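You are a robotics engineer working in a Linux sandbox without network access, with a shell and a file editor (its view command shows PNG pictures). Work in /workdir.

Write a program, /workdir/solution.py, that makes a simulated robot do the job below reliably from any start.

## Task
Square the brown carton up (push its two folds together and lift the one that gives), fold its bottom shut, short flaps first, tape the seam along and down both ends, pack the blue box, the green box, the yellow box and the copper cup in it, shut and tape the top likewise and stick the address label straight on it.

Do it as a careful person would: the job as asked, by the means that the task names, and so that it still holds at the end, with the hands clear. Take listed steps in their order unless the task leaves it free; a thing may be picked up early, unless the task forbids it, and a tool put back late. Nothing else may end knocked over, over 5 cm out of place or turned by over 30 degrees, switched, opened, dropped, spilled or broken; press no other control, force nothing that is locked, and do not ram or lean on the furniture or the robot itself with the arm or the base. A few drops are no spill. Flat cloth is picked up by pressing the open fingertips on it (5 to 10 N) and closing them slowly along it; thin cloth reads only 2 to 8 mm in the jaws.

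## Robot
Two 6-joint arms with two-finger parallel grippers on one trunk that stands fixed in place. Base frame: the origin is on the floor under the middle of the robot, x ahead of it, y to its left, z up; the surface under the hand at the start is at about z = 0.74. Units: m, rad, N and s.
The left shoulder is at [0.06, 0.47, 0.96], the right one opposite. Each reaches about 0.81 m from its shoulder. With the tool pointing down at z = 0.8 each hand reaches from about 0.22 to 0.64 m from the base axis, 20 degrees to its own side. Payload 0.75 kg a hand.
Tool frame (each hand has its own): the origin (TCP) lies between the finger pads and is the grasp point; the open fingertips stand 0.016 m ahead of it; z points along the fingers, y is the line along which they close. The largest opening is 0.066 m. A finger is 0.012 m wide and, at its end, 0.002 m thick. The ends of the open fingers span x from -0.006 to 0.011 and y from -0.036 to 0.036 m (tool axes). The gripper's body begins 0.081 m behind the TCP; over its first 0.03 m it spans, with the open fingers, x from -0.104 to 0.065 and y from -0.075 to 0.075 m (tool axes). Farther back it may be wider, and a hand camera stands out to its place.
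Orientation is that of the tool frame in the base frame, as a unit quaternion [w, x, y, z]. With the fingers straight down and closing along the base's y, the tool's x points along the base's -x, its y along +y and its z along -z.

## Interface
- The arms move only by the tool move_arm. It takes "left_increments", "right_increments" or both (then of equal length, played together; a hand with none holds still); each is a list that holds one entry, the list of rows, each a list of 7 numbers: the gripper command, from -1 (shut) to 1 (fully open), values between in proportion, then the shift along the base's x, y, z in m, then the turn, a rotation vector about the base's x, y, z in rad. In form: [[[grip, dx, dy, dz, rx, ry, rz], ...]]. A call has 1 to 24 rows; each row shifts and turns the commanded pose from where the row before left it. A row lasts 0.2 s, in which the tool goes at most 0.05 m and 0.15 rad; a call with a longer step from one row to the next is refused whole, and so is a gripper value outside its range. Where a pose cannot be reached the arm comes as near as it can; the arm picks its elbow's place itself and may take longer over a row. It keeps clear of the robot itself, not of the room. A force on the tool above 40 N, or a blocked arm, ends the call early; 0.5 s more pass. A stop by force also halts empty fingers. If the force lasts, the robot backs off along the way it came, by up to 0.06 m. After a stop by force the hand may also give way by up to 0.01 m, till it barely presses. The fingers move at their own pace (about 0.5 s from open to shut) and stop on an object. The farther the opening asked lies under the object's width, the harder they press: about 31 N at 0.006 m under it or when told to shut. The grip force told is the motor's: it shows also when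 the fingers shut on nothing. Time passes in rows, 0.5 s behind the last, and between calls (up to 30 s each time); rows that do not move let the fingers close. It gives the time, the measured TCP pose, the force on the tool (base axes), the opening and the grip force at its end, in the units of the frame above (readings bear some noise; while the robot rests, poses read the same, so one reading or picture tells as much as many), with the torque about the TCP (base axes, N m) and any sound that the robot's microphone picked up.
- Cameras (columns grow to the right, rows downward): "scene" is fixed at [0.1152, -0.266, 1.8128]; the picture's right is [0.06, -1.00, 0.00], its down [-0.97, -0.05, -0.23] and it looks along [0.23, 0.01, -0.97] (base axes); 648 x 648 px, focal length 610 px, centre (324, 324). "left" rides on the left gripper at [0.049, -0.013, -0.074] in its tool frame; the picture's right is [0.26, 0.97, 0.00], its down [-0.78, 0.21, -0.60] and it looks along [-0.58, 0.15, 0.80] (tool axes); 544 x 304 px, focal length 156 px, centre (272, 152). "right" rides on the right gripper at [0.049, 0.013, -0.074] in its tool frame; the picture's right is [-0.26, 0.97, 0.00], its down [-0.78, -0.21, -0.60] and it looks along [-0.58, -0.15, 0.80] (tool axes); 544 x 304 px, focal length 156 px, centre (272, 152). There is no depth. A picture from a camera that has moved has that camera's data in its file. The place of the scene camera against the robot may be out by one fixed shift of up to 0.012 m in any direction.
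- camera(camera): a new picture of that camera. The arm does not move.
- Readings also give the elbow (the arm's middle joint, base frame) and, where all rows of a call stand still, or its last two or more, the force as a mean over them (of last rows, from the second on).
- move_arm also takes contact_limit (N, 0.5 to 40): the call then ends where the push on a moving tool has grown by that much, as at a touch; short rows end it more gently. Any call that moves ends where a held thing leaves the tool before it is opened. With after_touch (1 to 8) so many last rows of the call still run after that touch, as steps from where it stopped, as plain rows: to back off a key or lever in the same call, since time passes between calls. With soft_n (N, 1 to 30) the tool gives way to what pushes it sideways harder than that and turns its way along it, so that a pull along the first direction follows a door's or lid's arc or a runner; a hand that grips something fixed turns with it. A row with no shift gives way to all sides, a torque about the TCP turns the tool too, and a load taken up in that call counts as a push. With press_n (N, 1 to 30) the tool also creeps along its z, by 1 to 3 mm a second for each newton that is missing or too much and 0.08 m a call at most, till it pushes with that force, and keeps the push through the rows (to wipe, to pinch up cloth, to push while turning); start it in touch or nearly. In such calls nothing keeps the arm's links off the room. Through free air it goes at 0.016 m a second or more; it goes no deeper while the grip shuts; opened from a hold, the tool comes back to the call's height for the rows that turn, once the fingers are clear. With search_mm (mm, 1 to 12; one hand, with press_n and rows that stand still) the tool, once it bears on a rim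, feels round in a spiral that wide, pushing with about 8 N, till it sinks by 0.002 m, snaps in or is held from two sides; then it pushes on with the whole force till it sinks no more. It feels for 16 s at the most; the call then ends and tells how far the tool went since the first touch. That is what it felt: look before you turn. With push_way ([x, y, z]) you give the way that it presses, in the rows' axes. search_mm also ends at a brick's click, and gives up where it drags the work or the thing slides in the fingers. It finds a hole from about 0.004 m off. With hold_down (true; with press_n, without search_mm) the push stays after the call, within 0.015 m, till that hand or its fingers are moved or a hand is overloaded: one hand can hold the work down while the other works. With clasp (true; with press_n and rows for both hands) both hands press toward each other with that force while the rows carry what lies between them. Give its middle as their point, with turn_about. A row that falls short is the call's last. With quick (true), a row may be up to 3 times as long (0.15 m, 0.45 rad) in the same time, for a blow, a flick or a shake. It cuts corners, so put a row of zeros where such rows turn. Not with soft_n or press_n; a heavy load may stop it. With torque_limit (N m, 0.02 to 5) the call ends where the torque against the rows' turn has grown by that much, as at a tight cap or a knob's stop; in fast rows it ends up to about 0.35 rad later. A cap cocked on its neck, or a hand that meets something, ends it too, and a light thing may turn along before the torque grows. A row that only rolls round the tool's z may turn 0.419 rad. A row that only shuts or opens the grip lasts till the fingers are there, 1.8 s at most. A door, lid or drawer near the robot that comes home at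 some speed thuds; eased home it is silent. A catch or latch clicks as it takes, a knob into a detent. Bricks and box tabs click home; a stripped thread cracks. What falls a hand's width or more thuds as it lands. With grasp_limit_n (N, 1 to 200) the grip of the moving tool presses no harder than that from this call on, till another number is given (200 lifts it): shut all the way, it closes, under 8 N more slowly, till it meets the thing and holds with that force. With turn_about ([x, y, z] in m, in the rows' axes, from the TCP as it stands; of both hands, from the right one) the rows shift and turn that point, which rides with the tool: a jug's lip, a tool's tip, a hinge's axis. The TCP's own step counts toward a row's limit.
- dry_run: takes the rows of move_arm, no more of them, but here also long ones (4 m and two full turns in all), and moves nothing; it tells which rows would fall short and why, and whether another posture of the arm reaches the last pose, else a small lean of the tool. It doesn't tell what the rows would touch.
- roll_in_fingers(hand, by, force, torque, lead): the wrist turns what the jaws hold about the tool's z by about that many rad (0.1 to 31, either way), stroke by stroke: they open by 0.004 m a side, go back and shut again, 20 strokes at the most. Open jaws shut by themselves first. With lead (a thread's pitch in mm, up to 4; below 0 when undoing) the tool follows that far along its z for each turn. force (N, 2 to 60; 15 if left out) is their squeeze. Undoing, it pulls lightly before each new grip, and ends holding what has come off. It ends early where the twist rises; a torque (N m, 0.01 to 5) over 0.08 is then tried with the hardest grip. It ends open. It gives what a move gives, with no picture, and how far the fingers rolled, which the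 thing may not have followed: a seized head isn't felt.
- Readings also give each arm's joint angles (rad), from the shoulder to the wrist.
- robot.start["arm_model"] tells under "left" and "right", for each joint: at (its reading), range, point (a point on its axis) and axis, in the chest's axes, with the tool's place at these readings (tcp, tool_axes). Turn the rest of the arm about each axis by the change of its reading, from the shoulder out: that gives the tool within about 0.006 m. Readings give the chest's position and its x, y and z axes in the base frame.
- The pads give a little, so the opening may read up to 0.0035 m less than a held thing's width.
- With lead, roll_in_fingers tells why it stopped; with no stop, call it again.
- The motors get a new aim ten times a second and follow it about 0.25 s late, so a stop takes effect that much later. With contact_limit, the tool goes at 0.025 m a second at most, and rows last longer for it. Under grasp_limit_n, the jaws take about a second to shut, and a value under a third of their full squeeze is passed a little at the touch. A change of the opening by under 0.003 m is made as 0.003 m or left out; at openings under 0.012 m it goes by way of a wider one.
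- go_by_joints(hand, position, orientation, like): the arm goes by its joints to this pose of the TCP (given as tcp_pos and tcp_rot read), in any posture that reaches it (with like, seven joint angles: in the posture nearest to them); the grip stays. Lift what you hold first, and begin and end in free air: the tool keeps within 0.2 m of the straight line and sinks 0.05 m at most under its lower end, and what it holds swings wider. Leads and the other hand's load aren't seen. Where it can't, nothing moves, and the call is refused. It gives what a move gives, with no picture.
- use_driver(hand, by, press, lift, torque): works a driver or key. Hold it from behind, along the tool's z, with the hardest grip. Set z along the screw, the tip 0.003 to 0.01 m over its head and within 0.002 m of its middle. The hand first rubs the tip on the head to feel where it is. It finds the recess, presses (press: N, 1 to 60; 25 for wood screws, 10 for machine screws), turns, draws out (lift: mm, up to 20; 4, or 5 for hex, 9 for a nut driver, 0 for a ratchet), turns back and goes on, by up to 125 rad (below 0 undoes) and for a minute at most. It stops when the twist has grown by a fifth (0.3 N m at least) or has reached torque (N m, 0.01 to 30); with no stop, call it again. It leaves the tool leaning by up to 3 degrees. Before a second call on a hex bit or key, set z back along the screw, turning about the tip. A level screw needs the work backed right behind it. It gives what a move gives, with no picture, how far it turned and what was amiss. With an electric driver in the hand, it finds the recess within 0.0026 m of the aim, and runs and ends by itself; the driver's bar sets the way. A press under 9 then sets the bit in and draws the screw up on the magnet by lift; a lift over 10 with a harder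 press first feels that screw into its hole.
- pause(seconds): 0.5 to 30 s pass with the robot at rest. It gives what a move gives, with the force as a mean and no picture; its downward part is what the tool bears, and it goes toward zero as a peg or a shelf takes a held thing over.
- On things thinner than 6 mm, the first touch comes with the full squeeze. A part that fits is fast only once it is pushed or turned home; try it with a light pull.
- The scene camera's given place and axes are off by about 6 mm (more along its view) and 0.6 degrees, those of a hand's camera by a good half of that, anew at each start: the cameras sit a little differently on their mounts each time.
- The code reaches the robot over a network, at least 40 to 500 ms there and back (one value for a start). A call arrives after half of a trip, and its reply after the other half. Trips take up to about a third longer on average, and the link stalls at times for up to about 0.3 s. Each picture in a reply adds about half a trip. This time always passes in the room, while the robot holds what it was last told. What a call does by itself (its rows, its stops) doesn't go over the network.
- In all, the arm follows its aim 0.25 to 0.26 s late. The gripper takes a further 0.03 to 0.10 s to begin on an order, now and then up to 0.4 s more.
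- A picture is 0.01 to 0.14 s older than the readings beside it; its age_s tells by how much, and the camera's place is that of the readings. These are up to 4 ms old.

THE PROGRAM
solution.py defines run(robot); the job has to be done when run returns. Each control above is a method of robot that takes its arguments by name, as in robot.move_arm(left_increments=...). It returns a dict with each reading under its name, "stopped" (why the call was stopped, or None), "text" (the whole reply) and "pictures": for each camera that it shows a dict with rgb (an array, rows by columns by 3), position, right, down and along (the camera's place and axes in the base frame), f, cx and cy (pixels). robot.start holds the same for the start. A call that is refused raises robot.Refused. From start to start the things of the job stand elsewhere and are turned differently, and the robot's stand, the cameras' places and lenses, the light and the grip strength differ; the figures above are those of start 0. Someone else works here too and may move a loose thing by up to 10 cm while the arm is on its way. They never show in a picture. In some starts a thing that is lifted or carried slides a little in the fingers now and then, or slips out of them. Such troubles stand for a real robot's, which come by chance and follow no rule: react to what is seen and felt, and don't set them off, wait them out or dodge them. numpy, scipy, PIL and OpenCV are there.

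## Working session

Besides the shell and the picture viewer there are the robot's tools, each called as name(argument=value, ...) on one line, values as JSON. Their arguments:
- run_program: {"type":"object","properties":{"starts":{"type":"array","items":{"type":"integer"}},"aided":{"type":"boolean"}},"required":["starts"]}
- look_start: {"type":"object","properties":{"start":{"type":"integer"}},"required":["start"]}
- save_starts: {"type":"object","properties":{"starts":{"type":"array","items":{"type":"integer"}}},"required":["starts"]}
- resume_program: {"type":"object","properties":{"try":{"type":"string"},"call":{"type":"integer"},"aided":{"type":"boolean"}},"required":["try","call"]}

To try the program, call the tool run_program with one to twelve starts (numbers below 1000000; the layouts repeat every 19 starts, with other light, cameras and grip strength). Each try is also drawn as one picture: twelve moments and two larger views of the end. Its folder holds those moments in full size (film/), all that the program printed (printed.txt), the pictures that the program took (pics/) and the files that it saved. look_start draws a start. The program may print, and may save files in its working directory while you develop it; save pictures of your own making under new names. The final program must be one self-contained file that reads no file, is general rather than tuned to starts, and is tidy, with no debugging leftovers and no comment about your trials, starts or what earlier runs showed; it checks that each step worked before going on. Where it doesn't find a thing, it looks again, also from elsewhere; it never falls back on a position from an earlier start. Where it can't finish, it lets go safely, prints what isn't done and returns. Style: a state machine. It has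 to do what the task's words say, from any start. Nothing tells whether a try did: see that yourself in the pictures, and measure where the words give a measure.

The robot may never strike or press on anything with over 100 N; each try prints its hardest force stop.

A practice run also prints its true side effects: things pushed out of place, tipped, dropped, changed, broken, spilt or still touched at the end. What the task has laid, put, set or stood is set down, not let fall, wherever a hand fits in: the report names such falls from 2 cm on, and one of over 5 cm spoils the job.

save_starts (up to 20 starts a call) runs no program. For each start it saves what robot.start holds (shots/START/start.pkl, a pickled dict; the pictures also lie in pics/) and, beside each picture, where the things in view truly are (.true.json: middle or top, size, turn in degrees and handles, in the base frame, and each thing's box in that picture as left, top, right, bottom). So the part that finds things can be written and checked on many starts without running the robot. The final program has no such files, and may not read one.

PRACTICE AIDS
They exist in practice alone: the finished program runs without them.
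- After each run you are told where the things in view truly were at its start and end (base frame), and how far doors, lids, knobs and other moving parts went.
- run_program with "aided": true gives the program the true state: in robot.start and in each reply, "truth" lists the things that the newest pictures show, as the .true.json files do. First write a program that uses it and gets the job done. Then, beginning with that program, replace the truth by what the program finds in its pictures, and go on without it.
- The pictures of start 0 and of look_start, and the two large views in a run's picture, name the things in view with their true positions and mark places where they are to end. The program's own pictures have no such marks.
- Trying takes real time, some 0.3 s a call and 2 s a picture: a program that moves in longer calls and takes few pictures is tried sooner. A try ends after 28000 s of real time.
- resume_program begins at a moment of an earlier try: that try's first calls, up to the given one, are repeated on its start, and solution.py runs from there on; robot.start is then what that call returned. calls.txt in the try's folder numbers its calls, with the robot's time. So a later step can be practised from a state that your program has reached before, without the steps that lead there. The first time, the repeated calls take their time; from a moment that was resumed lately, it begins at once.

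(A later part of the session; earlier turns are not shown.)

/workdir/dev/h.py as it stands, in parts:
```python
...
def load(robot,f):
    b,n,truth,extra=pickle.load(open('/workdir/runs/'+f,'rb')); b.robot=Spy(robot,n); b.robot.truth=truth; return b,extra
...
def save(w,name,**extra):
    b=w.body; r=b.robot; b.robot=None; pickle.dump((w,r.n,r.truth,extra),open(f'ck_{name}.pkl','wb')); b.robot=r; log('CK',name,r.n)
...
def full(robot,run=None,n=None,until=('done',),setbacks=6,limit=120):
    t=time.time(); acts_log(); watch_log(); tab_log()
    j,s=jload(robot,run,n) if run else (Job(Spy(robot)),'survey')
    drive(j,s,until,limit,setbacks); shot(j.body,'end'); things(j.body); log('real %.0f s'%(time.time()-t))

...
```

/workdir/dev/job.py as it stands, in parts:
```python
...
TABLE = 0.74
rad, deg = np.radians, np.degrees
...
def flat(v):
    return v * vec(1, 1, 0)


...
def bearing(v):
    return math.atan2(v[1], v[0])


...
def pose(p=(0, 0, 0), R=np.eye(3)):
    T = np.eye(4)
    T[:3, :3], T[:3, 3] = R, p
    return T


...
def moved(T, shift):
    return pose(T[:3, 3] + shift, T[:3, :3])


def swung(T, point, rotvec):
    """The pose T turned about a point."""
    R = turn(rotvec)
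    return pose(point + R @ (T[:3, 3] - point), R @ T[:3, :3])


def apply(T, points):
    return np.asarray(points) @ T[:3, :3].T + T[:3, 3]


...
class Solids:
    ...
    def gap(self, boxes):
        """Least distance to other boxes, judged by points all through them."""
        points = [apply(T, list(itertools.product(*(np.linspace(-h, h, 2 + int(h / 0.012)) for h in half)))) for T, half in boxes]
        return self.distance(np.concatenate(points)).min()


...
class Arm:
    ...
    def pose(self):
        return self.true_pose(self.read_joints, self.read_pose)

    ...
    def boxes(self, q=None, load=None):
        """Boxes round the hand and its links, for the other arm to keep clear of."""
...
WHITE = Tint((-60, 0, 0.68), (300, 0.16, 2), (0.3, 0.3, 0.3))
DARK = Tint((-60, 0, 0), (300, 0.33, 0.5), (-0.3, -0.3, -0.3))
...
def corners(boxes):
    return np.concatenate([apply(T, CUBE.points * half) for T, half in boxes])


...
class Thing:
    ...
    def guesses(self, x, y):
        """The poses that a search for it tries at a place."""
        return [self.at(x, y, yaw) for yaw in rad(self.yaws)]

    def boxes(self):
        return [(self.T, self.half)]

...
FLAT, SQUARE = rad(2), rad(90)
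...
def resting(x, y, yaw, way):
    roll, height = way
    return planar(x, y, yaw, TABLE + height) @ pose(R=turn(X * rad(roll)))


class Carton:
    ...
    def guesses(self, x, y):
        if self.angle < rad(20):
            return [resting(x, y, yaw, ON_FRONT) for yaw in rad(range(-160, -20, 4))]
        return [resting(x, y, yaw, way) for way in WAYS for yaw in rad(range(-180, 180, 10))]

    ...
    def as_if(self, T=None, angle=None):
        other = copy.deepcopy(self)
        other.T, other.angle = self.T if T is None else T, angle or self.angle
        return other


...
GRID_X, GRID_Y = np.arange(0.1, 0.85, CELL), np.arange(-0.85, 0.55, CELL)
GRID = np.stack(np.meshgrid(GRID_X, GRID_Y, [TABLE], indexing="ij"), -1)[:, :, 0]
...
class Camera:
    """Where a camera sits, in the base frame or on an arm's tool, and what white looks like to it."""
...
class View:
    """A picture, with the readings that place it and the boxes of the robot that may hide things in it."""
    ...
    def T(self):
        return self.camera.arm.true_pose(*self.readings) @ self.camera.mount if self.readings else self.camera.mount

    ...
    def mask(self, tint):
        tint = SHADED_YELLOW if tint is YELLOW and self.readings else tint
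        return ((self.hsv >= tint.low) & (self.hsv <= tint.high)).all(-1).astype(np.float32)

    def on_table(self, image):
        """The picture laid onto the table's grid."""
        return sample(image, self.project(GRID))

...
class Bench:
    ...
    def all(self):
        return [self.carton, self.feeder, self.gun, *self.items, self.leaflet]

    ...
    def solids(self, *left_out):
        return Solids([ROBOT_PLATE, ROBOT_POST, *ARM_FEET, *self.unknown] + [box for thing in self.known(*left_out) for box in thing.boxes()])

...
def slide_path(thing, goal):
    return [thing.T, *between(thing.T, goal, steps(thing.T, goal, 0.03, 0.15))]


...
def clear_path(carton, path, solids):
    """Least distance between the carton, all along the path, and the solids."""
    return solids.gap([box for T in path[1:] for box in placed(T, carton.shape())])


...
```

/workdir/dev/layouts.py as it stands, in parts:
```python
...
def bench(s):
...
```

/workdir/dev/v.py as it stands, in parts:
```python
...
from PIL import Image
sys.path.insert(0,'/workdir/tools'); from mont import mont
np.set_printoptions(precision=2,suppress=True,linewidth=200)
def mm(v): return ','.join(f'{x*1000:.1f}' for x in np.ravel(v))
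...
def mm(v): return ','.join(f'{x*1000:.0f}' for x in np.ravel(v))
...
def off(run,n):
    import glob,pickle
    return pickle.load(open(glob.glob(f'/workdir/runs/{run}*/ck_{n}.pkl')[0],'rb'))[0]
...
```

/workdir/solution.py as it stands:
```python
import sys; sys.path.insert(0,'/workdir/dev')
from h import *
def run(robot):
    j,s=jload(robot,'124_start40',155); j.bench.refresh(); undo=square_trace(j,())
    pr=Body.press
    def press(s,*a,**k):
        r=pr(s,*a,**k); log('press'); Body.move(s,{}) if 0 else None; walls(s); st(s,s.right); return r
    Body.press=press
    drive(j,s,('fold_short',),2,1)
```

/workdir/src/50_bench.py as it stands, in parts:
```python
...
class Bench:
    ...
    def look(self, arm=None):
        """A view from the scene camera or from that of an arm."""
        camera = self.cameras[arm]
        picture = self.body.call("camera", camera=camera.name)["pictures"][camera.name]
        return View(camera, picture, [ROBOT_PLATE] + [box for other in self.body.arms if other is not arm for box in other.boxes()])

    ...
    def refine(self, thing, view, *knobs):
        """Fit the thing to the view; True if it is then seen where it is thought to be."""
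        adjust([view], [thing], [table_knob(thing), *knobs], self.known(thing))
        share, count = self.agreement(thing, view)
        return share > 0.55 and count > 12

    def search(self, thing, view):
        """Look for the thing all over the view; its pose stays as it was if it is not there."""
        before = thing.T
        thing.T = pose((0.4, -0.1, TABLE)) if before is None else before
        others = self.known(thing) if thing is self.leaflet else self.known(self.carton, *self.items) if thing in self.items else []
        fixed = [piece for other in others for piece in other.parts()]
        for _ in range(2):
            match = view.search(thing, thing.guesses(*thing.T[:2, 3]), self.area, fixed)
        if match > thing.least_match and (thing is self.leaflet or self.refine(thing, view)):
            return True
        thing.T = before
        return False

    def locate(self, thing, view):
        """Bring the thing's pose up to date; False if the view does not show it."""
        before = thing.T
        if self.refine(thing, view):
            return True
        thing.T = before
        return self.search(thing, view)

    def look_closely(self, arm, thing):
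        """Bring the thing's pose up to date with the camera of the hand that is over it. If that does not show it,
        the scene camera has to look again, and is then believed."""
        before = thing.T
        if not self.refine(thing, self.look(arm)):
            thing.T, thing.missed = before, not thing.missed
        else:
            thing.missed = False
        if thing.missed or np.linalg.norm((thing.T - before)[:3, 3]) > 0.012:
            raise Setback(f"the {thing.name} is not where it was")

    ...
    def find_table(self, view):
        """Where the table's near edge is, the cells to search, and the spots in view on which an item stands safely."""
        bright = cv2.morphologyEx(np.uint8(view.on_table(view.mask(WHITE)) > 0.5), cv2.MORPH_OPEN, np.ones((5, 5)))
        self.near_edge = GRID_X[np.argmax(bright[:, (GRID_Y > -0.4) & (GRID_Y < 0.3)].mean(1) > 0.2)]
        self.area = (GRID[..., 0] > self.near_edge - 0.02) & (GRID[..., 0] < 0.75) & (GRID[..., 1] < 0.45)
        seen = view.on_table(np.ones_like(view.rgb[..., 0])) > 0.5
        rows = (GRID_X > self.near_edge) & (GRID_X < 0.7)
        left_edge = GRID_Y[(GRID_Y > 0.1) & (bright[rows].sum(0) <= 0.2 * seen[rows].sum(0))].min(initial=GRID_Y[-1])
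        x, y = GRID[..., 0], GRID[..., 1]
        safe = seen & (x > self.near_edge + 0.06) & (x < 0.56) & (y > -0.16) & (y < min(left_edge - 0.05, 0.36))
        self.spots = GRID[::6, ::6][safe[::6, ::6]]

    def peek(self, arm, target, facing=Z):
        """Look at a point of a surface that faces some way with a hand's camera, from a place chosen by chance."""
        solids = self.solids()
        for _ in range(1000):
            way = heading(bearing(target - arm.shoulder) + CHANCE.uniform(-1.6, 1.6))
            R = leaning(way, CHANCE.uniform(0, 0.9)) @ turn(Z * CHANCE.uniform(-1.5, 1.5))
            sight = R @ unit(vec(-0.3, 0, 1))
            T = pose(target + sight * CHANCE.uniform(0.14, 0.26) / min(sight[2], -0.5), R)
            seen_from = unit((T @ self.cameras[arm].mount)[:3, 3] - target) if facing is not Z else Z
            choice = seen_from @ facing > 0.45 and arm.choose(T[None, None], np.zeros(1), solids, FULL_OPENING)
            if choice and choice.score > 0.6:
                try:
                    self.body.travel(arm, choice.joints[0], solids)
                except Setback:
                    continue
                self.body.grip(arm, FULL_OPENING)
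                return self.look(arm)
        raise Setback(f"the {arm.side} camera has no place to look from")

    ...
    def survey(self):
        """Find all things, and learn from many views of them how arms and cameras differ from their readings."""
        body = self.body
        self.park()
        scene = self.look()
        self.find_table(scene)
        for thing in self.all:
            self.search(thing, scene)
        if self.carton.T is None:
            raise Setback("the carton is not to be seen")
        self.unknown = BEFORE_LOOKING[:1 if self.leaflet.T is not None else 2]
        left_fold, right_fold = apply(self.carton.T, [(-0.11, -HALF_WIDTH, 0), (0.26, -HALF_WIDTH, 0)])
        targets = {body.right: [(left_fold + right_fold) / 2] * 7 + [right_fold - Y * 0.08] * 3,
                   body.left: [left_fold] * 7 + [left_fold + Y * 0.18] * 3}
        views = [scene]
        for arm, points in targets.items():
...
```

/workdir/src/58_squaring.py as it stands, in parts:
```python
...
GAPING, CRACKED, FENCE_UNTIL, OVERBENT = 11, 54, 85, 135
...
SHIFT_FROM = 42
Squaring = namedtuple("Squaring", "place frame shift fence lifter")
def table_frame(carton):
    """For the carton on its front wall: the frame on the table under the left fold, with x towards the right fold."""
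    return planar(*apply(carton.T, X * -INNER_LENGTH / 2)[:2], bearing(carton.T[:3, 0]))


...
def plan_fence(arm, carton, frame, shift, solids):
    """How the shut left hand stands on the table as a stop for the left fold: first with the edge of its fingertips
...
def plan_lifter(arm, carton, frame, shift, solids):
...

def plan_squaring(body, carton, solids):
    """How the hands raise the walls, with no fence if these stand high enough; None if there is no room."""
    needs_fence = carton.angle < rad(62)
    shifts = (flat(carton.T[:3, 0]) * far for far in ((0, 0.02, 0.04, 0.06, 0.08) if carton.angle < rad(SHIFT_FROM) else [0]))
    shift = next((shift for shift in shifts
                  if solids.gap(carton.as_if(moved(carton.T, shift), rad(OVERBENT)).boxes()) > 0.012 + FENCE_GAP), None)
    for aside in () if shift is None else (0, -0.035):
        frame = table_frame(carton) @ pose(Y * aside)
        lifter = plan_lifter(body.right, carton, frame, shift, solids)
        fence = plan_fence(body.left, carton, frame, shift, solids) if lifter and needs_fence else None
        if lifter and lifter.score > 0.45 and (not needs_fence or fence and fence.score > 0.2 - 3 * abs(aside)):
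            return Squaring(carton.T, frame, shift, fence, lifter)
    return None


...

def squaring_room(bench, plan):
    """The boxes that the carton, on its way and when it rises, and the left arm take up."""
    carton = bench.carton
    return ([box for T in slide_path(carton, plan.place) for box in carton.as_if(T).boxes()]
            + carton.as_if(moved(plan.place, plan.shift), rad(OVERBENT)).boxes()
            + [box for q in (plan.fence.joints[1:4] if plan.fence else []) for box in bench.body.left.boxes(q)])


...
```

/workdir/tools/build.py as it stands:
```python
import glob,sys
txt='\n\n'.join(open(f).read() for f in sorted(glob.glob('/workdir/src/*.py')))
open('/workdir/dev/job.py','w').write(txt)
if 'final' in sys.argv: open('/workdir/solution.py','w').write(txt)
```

```bash
cd /workdir && cat > /tmp/e.py <<'EOF'
s=open('/workdir/src/58_squaring.py').read()
a=s.index('def plan_squaring'); b=s.index('def squaring_room')
s=s[:a]+'''def plan_squaring(body, carton, solids, least):
    """How the hands raise the walls, with no fence if these stand high enough; None if no plan scores the least."""
    needs_fence = carton.angle < rad(62)
    shifts = [flat(carton.T[:3, 0]) * far for far in ((0, 0.02, 0.04, 0.06, 0.08) if carton.angle < rad(SHIFT_FROM) else [0])]
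    gaps = [min(solids.gap(carton.as_if(moved(carton.T, shift), rad(OVERBENT)).boxes()), 0.017) for shift in shifts]
    shift = shifts[np.argmax(np.round(gaps, 3))]
    for aside in (0, -0.035) if max(gaps) > 0.011 + 0.02 * min(least, 0) else ():
        frame = table_frame(carton) @ pose(Y * aside)
        lifter = plan_lifter(body.right, carton, frame, shift, solids)
        fence = plan_fence(body.left, carton, frame, shift, solids) if lifter and needs_fence else None
        if lifter and lifter.score > least + 0.25 and (not needs_fence or fence and fence.score > least - 3 * abs(aside)):
            return Squaring(carton.T, frame, shift, fence, lifter)
    return None


def squaring_place(bench, solids):
    """The plan for the nearest pose of the carton in which it can be squared with ease, or else at all; or None."""
    body, carton = bench.body, bench.carton
    places = [resting(x, y, yaw, ON_FRONT) for x, y, yaw in itertools.product(
        np.arange(max(0.325, bench.near_edge + 0.09), 0.5, 0.015), np.arange(-0.26, 0.02, 0.01), rad(np.arange(-110, -69, 5)))]
    here = corners(carton.boxes())
    places.sort(key=lambda T: np.abs(apply(T @ np.linalg.inv(carton.T), here) - here).mean())
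    places = [T for T in places if solids.gap(carton.as_if(T).boxes()) > 0.004]
    for least, margin, step in (0.2, 0.012, 3), (0.1, 0.005, 1), (-0.1, 0.005, 1):
        def plan_at(T):
            return plan_squaring(body, carton.as_if(T, FLAT), solids, least)

        plan = plan_squaring(body, carton, solids, least - 0.1) or next((
            plan_at(T) for T in places[::step] if all(plan_at(moved(T, Y * off)) for off in (0, margin, -margin))
            and clear_path(carton, slide_path(carton, T), solids) > margin / 3), None)
        if plan:
            return plan
    return None


'''+s[b:]
open('/workdir/src/58_squaring.py','w').write(s)
EOF
python3 /tmp/e.py; python3 tools/build.py; cat > /tmp/t.py <<'EOF'
from v import *
j=off('124_start45',101); w=j.bench; b=j.body; C=w.carton
S=w.solids(C,*w.items); t=time.time()
p=squaring_place(w,S); print(mm(p.place[:2,3]),deg(bearing(p.place[:3,0])),mm(p.shift),p.fence.score,p.fence.index,p.lifter.score,mm(p.frame[:2,3]),time.time()-t)
rng=np.random.default_rng(0); 
print([bool(plan_squaring(b,C.as_if(moved(swung(p.place,p.place[:3,3],Z*rad(rng.normal(0,2))),flat(rng.normal(0,.003,3)))),S,-.2))*1 for _ in range(20)])
EOF
tools/py /tmp/t.py
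```

```text
355,-220 -80.0 10,-59,0 0.06697115450691882 3 0.5742668175534301 301,-118 27.617063283920288
[1, 1, 1, 0, 1, 1, 1, 1, 1, 1, 0, 1, 0, 1, 1, 1, 1, 1, 0, 1]
```

```bash
cd /workdir && sed -i 's/    print(msg\[:0\],end=.*; b.robot=None/    print(s,"%.2f"%w.spots[:,1].max(),len(w.spots),end=" | "); b.robot=None/' dev/layouts.py && tools/py dev/layouts.py 2>&1 | tail -3; (tools/vall 0 0 1 2 3 4 5 6 7 8 9 10 11 12 13 14 15 16 17 18 > /tmp/v0.txt 2>&1 &) ; cat > solution.py <<'EOF'
import sys; sys.path.insert(0,'/workdir/dev')
from h import *
def run(robot):
    full(robot,setbacks=4)
EOF
sleep 500
```

```text
0 0.30 280 | 1 0.35 242 | 2 0.35 264 | 3 0.35 308 | 4 0.35 308 | 5 0.35 286 | 6 0.35 286 | 7 0.35 264 | 8 0.35 308 | 9 0.23 237 | 10 0.28 266 | 11 0.35 264 | 12 0.33 294 | 13 0.35 286 | 14 0.28 209 | 15 0.35 286 | 16 0.28 190 | 17 0.35 286 | 18 0.35 286 | 
```

```bash
sleep 575
```

```text
(no output)
```

```bash
while pgrep -f virtual.py >/dev/null; do sleep 5; done; cat /tmp/v0.txt | cut -c1-200
```

```text
Still running in the background as job /tmp/bash_jobs.1000/72aeeca17f70 (pid 14538).
```

```bash
cat /tmp/v0.txt | cut -c1-200
```

```text
0 OK (ly)(lg)sWpSpLT(lb)Cp(lg)(rg)(ly)(ry)(lb)(rb)(rc)pSpLTA 144s
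1 OK (lb)(lg)WpSpLT(ly)(lc)Cp(lg)(rg)(ly)(ry)(lb)(rb)(lc)(rc)pSpLTA 150s
2 OK (lb)(lg)WpSpLT(lc)(lg)(ly)Cp(lg)(rg)(ly)(ry)(lb)(rb)(lc)(rc)pSpLTA 230s
3 OK (lb)(lg)sWpSpLT(ly)(lc)Cp(lg)(rg)(ly)(ry)(lb)(rb)(rc)pSpLTA 198s
4 OK (lc)(rb)WpSpLT(lc)(lb)(lg)Cp(lg)(rg)(ly)(ry)(lb)(rb)(lc)(rc)pSpLTA 218s
5 OK (lg)sWpSpLT(lc)Cp(lg)(rg)(ly)(ry)(lb)(rb)(lc)(rc)pSpLTA 130s
6 OK (ly)(lg)sWpSpLTCp(lg)(rg)(ly)(ry)(lb)(rb)(lc)(rc)pSpLTA 100s
7 OK s(rb)(lb)WppSpLT(lc)(ly)Cp(lg)(rg)(ly)(ry)(lb)(rb)(lc)(rc)pSpLTA 167s
8 OK (lg)(lb)(ly)WpSpLT(lc)Cp(lg)(rg)(ly)(ry)(lb)(rb)(lc)(rc)pSpLTA 137s
10 FAIL (lg)(ly)(lb)sWpSpLT(lc)(ly)(rb)C(lc)ss 238s 19 pack: there is no way to move the blue box @make_room
11 OK (ly)(lb)sWpSpLTCp(lg)(rg)(ly)(ry)(lb)(rb)(lc)(rc)pSpLTA 137s
12 OK (lg)(ry)(lb)(ly)sWpSpLT(lc)Cp(lg)(rg)(ly)(ry)(lb)(rb)(lc)(rc)pSpLTA 166s
13 OK (lc)(lb)(lg)sWpSpLT(ly)Cp(lg)(rg)(ly)(ry)(lb)(rb)(lc)(rc)pSpLTA 175s
14 FAIL (ly)(lg)(lb)sWpSpLT(lg)(rb)Cp(lg)(rg)(ly)(ry)ss 213s 22 pack: there is no way to move the blue box @make_room
15 OK (lc)(lb)WpSpLT(ly)Cp(lg)(rg)(ly)(ry)(lb)(rb)(lc)(rc)pSpLTA 157s
16 OK (lc)(ly)s(rb)(lb)sWpSpLTCp(lg)(rg)(ly)(ry)(lb)(rb)(lc)(rc)pSpLTA 209s
17 OK (lc)(rb)(lb)sWpSpLT(lg)(ly)Cp(lg)(rg)(ly)(ry)(lb)(rb)(lc)(rc)pSpLTA 191s
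18 OK (lb)(lg)sWpSpLT(lc)Cp(lg)(rg)(ly)(ry)(lb)(rb)(lc)(rc)pSpLTA 152s
```

```bash
cd /workdir && ls runs/124_start54/pics | head -30 | tr '\n' ' '; cat runs/124_start54/pics/$(ls runs/124_start54/pics | grep left | grep json | sed -n 3p) | head -c 400; cat > /tmp/t.py <<'EOF'
from v import *
import glob,json
out=[]
for s in(39,40,42,44,45,46,50,54):
    fs=[f for f in sorted(glob.glob(f'/workdir/runs/124_start{s}/pics/*_left.png'))][:11]; cam=None; B=S=0
    for f in fs:
        d=json.load(open(f[:-3]+'json')); d['rgb']=np.array(Image.open(f))[...,:3]; c=Camera(); v=View(c,d,[])
        if cam is None: cam=c
        v.rgb*=c.white/cam.white; v.hsv=cv2.cvtColor(v.rgb,cv2.COLOR_RGB2HSV); v.hsv[...,0]=(v.hsv[...,0]+60)%360-60
        B=B+v.on_table(v.mask(WHITE)); S=S+v.on_table(1-v.mask(DARK))
    rows=(GRID_X>.28)&(GRID_X<.6); sh=B[rows].sum(0)/(S[rows].sum(0)+1e-6)
    print(s,len(fs),' '.join('%d'%min(9,x*10) for x in sh[GRID_Y>.2][::3]))
    out.append(np.uint8(255*(B/(S+.5)))[::-1,::-1][:,:160])
Image.fromarray(np.hstack(out)).save('/workdir/view/a.png')
EOF
tools/py /tmp/t.py
```

```text
000_left.json 000_left.png 000_right.json 000_right.png 000_scene.json 000_scene.png 004_scene.json 004_scene.png 011_right.json 011_right.png 019_right.json 019_right.png 022_right.json 022_right.png 027_right.json 027_right.png 032_right.json 032_right.png 036_right.json 036_right.png 040_right.json 040_right.png 048_right.json 048_right.png 058_right.json 058_right.png 064_right.json 064_right.png 074_left.json 074_left.png {"position": [0.1635, 0.1442, 0.9983], "right": [0.6771, 0.5409, 0.4989], "down": [-0.2007, -0.5166, 0.8325], "along": [0.708, -0.6638, -0.2412], "f": 156.1, "cx": 272.0, "cy": 152.0, "age_s": 0.103}39 11 8 8 9 9 9 8 8 8 8 8 8 9 9 9 9 9 9 9 9 9 9 9 8 7 7 7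 9 2 0
40 11 7 7 8 8 8 8 8 8 8 9 9 9 9 9 9 9 9 9 9 9 8 7 7 7 8 9 9 8 1
42 11 8 8 8 8 8 8 8 9 9 9 9 9 9 9 9 9 9 9 9 5 2 0 0 0 0 0 0 0 0
44 11 8 9 8 8 9 9 9 9 9 9 9 9 9 9 9 9 9 9 9 9 9 9 9 8 8 7 5 4 4
45 11 7 7 7 7 8 8 8 8 9 9 9 9 9 9 9 9 9 9 9 9 8 7 1 0 0 0 0 0 0
46 11 6 7 7 8 8 9 9 9 9 9 9 9 9 9 9 9 9 9 9 9 8 7 6 5 5 4 4 3 0
50 11 9 9 9 9 9 9 9 9 9 9 9 9 9 9 9 9 9 5 0 0 0 0 0 0 0 0 0 0 0
54 11 7 8 9 9 9 9 9 9 9 9 8 8 7 3 0 0 0 0 0 0 0 0 0 0 0 0 0 0 0
```

View /workdir/view/a.png

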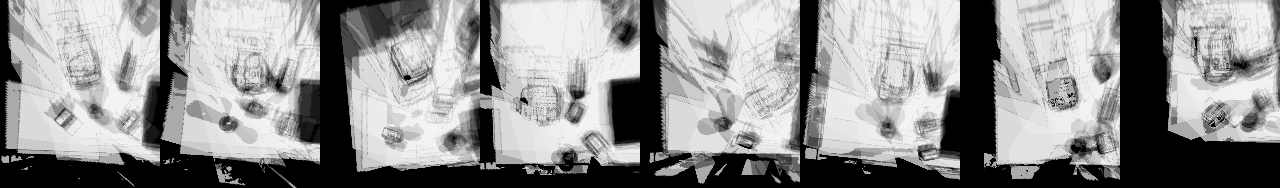

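```bash
cd /workdir && cat > /tmp/e.py <<'EOF'
import sys; sys.path.insert(0,'/workdir/tools'); from sub import *
s=open('/workdir/src/50_bench.py').read()
a=s.index('        seen = view.on_table(np.ones_like'); b=s.index('    def peek')
s=s[:a]+'''
    def find_spots(self, views):
        """The spots at which an item stands safely on the table, whose left edge is found by the views' votes."""
        rows = (GRID_X > self.near_edge + 0.03) & (GRID_X < 0.6)
        bright = sum(view.on_table(view.mask(WHITE))[rows].sum(0) for view in views)
        seen = sum(view.on_table(1 - view.mask(DARK))[rows].sum(0) for view in views)
        left_edge = GRID_Y[(GRID_Y > 0.25) & (bright <= 0.45 * seen)].min(initial=GRID_Y[-1])
        spots = GRID[::6, ::6].reshape(-1, 3)
        x, y = spots[:, :2].T
        self.spots = spots[(x > self.near_edge + 0.06) & (x < 0.56) & (y > -0.16) & (y < min(left_edge - 0.055, 0.36))]

'''+s[b:]
open('/workdir/src/50_bench.py','w').write(s)
sub('50','''"""Where the table's near edge is, the cells to search, and the spots in view on which an item stands safely."""''','''"""The cells that belong to the table, and where its near edge is."""''',
'''        self.find_table(scene)
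        self.unknown = []''','''        self.find_table(scene)
        self.find_spots([view for view in views if view.camera.arm is not body.right])
        self.unknown = []''',
'''    def search(self, thing, view):
        """Look for the thing all over the view; its pose stays as it was if it is not there."""
        before = thing.T
        thing.T = pose((0.4, -0.1, TABLE)) if before is None else before
''','''    def search(self, thing, view, within=np.inf):
        """Look for the thing in the view, within some distance of where it was; if it is not there, its pose is kept."""
        before = thing.T
        thing.T = pose((0.4, -0.1, TABLE)) if before is None else before
        area = self.area & (np.linalg.norm((GRID - thing.T[:3, 3])[..., :2], axis=-1) < within)
''','thing.guesses(*thing.T[:2, 3]), self.area, fixed)','thing.guesses(*thing.T[:2, 3]), area, fixed)',
'''    def locate(self, thing, view):''','''    def locate(self, thing, view, within=np.inf):''','''        return self.search(thing, view)

    def look_closely''','''        return self.search(thing, view, within)

    def look_closely''',
'''        if not self.refine(thing, self.look(arm)):
            thing.T, thing.missed = before, not thing.missed
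        else:
            thing.missed = False
''','''        thing.missed = not self.locate(thing, self.look(arm), 0.13) and not thing.missed
''')
EOF
python3 /tmp/e.py; python3 tools/build.py; python3 - <<'EOF'
p='/workdir/dev/layouts.py'; s=open(p).read()
s=s.replace('''    print(s,"%.2f"%w.spots''','''    sp=GRID[::6,::6].reshape(-1,3); x,y=sp[:,:2].T; w.spots=sp[(x>w.near_edge+.06)&(x<.56)&(y>-.16)&(y<min({16:.335,12:.395}.get(s,.45)-.055,.36))]
    print(s,"%.2f"%w.spots''')
open(p,'w').write(s)
EOF
tools/py dev/layouts.py >/dev/null; (tools/vall 0 9 10 14 0 12 > /tmp/v0.txt 2>&1 &) ; sleep 560; cut -c1-200 /tmp/v0.txt
```

```text
0 OK (ly)(lg)sWpSpLT(lb)Cp(lg)(rg)(ly)(ry)(lb)(rb)(rc)pSpLTA 148s
9 OK (lg)(lb)WpSpLT(lc)Cp(lg)(rg)(ly)(ry)(lb)(rb)(lc)(rc)pSpLTA 166s
10 OK (lg)(ly)(lb)WpSpLT(lc)(ly)Cp(lg)(rg)(ly)(ry)(lb)(rb)(lc)(rc)pSpLTA 193s
12 OK (lg)(ry)(lb)(ly)sWpSpLT(lc)Cp(lg)(rg)(ly)(ry)(lb)(rb)(lc)(rc)pSpLTA 164s
14 OK (ly)(lg)(lb)WpSpLT(lg)Cp(lg)(rg)(ly)(ry)(lb)(rb)(lc)(rc)pSpLTA 168s
```

```bash
cd /workdir; ls; wc -l src/*.py; cat solution.py
```

```text
dev
pics
runs
shots
solution.py
src
start0
tools
view
    13 src/00_head.py
   126 src/10_geometry.py
   225 src/20_arm.py
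   168 src/30_body.py
   242 src/40_things.py
   210 src/45_seeing.py
   224 src/50_bench.py
   224 src/55_items.py
   156 src/58_squaring.py
   195 src/60_turning.py
    87 src/62_flaps.py
   255 src/65_taping.py
    80 src/70_packing.py
   112 src/80_label.py
   204 src/90_job.py
  2521 total
import sys; sys.path.insert(0,'/workdir/dev')
from h import *
def run(robot):
    full(robot,setbacks=4)
```

```bash
cd /workdir; python3 tools/build.py; cat src/90_job.py; cat dev/h.py | sed -n 1,400p | grep -n "def full" -A55
```

```text
# ---------------------------------------------------------------- the job

STEPS = ["square the carton", "fold and tape the bottom", "pack the carton", "fold and tape the top", "stick the label on"]
MOST_VISITS, MOST_SETBACKS = 24, 25


class Job:
    """The state machine. Each state looks, does what is still missing and names the next state."""

    def __init__(self, robot):
        self.body = Body(robot)
        self.bench = Bench(self.body)
        self.strips = self.steps_done = 0

    def run(self):
        state, visits, setbacks = "survey", Counter(), 0
        while state != "done":
            visits[state, self.steps_done] += 1
            if visits[state, self.steps_done] > MOST_VISITS or setbacks > MOST_SETBACKS:
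                return self.give_up()
            try:
                state = getattr(self, state)()
            except Setback as setback:
                print(f"{state}: {setback}")
                setbacks += 1
                state = self.recover(state)
        print("The carton is packed, taped and labelled.")

    def survey(self):
        self.bench.survey()
        return "square"

    def square(self):
        bench, carton = self.bench, self.bench.carton
        bench.refresh()
        if deg(carton.angle) > 85:
            self.steps_done = 1
            return "fold_short"
        plan = squaring_place(bench, bench.solids(carton, *bench.items))
        if plan is None:
            raise Setback("there is no room to square the carton")
        room = squaring_room(bench, plan)
        if store_one(bench, items_in(bench, room + [WORK_AREA]), room + [WORK_AREA]):
            return "square"
        if any(draw_nearer(bench, item) for item in bench.items if not within_reach(bench, item)):
            return "square"
        if items_in(bench, room):
            plan = squaring_place(bench, bench.solids(carton))
        if plan is None:
            clear_one(bench, room)
        elif plan.place is carton.T:
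            raise_walls(bench, plan)
        elif not slide(bench, self.body.right, carton, plan.place):
            raise Setback("the carton cannot be drawn to its place")
        return "square"

    def labelling_worth(self, carton, solids):
        shut = carton.as_if()
        shut.set_flaps(shut.short, SQUARE)
        shut.set_flaps(shut.long, SQUARE)
        return 0.3 + least_score(plan_label(self.body.left, self.bench.feeder, shut, solids))

    def sealing_worth(self, carton, solids):
        score = least_score(plan_long_flaps(self.body, carton, solids).values())
        if score > 0:
            score = min(score, least_score(plan_taping(self.body, carton, solids).values()))
        if score > 0 and carton.rigid:
            score = min(score, max(self.labelling_worth(carton, solids), 0.3))
        return score

    def folding_worth(self, carton, solids):
        score = least_score(plan_short_flaps(self.body, carton, solids).values())
        return score if score < 0.5 else min(score, 0.5 + max(self.sealing_worth(carton, solids), 0) / 2)

    def fold_short(self):
        bench, carton = self.bench, self.bench.carton
        bench.refresh()
        if not bring(bench, UPRIGHT if carton.rigid else BOTTOM_UP, (-90, -80, -70, -54, -48, -42), self.folding_worth):
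            return "fold_short"
        fold_short_flaps(bench, plan_short_flaps(self.body, carton, bench.solids(carton, *bench.items)))
        return "fold_long"

    def fold_long(self):
        bench, carton = self.bench, self.bench.carton
        bench.refresh()
        if not bring(bench, UPRIGHT if carton.rigid else BOTTOM_UP, range(-54, -29, 4), self.sealing_worth):
            return "fold_long"
        fold_long_flaps(bench, plan_long_flaps(self.body, carton, bench.solids(carton, *bench.items)))
        self.strips = 0
        return "fetch_gun"

    def check_flaps(self):
        """Long flaps that have hardly been bent were jammed by the short ones."""
        self.bench.park()
        self.bench.fit_flaps()
        return "fold_long" if self.bench.carton.least_bend > rad(22) else "fold_short"

    def fetch_gun(self):
        take_gun(self.bench)
        return "tape"

    def tape(self):
        self.strips += 1
        set_swing(self.bench)
        strip = Strip(self.bench)
        strip.look()
        strip.up_the_wall()
        strip.along_the_top()
        strip.down_the_wall()
        strip.cut()
        return "return_gun"

    def return_gun(self):
        self.bench.park(self.body.left)
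        lay_gun(self.bench)
        return "check_tape"

    def check_tape(self):
        bench, carton = self.bench, self.bench.carton
        bench.park()
        bench.fit_flaps()
        if not seam_is_taped(bench.refresh(), carton) or min(tab_length(bench, arm) for arm in self.body.arms) < 0.03:
            return "fold_long"
        self.steps_done += 1
        if carton.rigid:
            return "label"
        carton.rigid = True
        return "pack"

    def packing_worth(self, carton, solids):
        if carton.T[1, 3] > PACKING_LEFTMOST:
            return -np.inf
        return least_score(plan_packing(self.body.right, item, carton, solids) for item in make_items())

    def pack(self):
        bench = self.bench
        view = bench.refresh()
        if bench.carton.way == UPRIGHT and is_packed(bench, view, bench.items[0]):
            bench.items.pop(0)
        if not bench.items:
            self.steps_done = 3
            return "fold_short"
        if bring(bench, UPRIGHT, range(-30, 11, 8), self.packing_worth):
            pack(bench, bench.items[0])
        return "pack"

    def label(self):
        bench, carton = self.bench, self.bench.carton
        bench.refresh()
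        if not bring(bench, UPRIGHT, range(-60, -29, 10), self.labelling_worth):
            return "label"
        taking, laying = plan_label(self.body.left, bench.feeder, carton, bench.solids(carton))
        take_label(bench, taking)
        lay_label(bench, laying)
        return "press_label"

    def press_label(self):
        bench = self.bench
        view = bench.refresh()
        bench.label.T = label_place(bench.carton)
        if not bench.refine(bench.label, view):
            return "label"
        press_label(bench)
        return "finish"

    def finish(self):
        bench, gun = self.bench, self.bench.gun
        bench.refresh()
        if np.linalg.norm((gun.T - gun.home)[:3, 3]) < 0.035 and abs(wrap(bearing(gun.T[:3, 0]) - bearing(gun.home[:3, 0]))) < rad(22):
            return "done"
        take_gun(bench)
        lay_gun(bench)
        return "finish"

    def recover(self, state):
        """Free the hands after a setback, and name the state to go on with."""
        body, bench = self.body, self.bench
        with_gun = bench.gun.T is None and bench.gun.home is not None and holds_gun(body.right)
        if with_gun and state in ("fetch_gun", "tape") and self.strips < 3:
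            body.back_off(body.right)
            return "tape"
        if bench.gun.T is None and not with_gun:
            bench.gun.T = bench.gun.home
        for arm in body.arms:
            with contextlib.suppress(Setback):
                let_go(bench, arm, keep=with_gun and arm is body.right)
        if with_gun and state != "finish":
            return "return_gun"
        if with_gun:
            with contextlib.suppress(Setback):
                lay_gun(bench)
        return {"fold_long": "check_flaps", "fetch_gun": "check_flaps", "tape": "check_flaps",
                "return_gun": "check_tape", "label": "press_label"}.get(state, state)

    def give_up(self):
        with contextlib.suppress(Setback):
            if self.recover("return_gun") == "return_gun":
                self.return_gun()
            self.bench.park()
        print("Not done:", "; ".join(STEPS[self.steps_done:]))


def run(robot):
    Job(robot).run()
144:def full(robot,run=None,n=None,until=('done',),setbacks=6,limit=120):
145-    t=time.time(); acts_log(); watch_log(); tab_log()
146-    j,s=jload(robot,run,n) if run else (Job(Spy(robot)),'survey')
147-    drive(j,s,until,limit,setbacks); shot(j.body,'end'); things(j.body); log('real %.0f s'%(time.time()-t))
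148-
149-def flap_trace(j,pics=(),cam='scene'):
150-    w=j.bench; b=j.body; F=np.linalg.inv(w.carton.seam_frame); k=[0]
151-    def fn():
152-        T=b.robot.truth; e='bottom' if w.carton.upper_end==BOTTOM else 'top'; o='top' if e=='bottom' else 'bottom'
153-        fl=lambda e:' '.join(f"{T[n]['now']:.0f}" if n in T else '-' for x in('front','back','left','right') for n in[f'brown carton {x} {e} flap'])
154-        c=T['brown carton']; log(' ',k[0],b.robot.n,'L',mm(apply(F,b.left.tip)),'R',mm(apply(F,b.right.tip)),'|',fl(e),'|',fl(o),'| c',mm(apply(F,vec(*c['centre']))),'y%.0f t%s'%(c['yaw'],c['tilt']))
155-        if k[0] in pics: shot(b,f'k{k[0]}',cam)
156-        k[0]+=1
157-    return trace(b,fn),fn
158-
159-def arm_trace(j,arms=None):
160-    b=j.body; k=[0]
161-    def fn():
162-        c=b.robot.truth.get('brown carton',{})
163-        log(k[0],b.robot.n,*[f"{a.side[0]} e{mm(a.pose[:3,3]-a.aim[:3,3])} ld{mm(a.lead[:3])} F{ff(a.force)} |" for a in arms or b.arms],mm(c.get('centre',0)),c.get('yaw'),c.get('tilt')); k[0]+=1
164-    return trace(b,fn),fn
165-
166-def gun_state(j,tag=''):
167-    w=j.bench; a=j.body.right; w.glance(); h=J.watch_gun(w); G=np.linalg.inv(w.carton.seam_frame)@a.pose@h; d=G[:3,0]
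168-    log(j.body.robot.n,tag,'roller',mm(apply(G,ROLLER)),'lean %.0f'%deg(math.atan2(d[0],-d[2])),'sw %.0f'%deg(swing_of(h)),'F',ff(w.carton.seam_frame[:3,:3].T@a.force),'C',mm(w.carton.T[:2,3]),'%.0f'%deg(bearing(w.carton.T[:3,0])))
169-
170-def square_trace(j,pics=()):
171-    """after each move: right fingertip (lower one) and left fingertip in the table frame of the carton as planned, true angle/tilt/shift"""
172-    w=j.bench; b=j.body; F=np.linalg.inv(table_frame(w.carton)); k=[0]; c0=vec(*b.robot.truth['brown carton']['centre'])
173-    def fn():
174-        T=b.robot.truth; c=T['brown carton']; r=b.right; tips=[apply(F@r.pose,FINGERTIP+Y*s*r.width/2) for s in(1,-1)]; low=min(tips,key=lambda p:p[2])
175-        a=[t['now'] for n,t in T.items() if n.endswith('left wall') and 'now' in t]
176-        log(k[0],b.robot.n,'R',mm(low),'F',ff(F[:3,:3]@r.force),'| L',mm(apply(F,b.left.tip)),'F',ff(F[:3,:3]@b.left.force),'| a',a and round(a[0]),'c',mm(F[:3,:3]@(vec(*c['centre'])-c0)),'y%.0f t%s'%(c['yaw'],c['tilt']))
177-        if k[0] in pics: shot(b,f'k{k[0]}'); shot(b,f'r{k[0]}','right'); shot(b,f'l{k[0]}','left')
178-        k[0]+=1
179-    return trace(b,fn)
```

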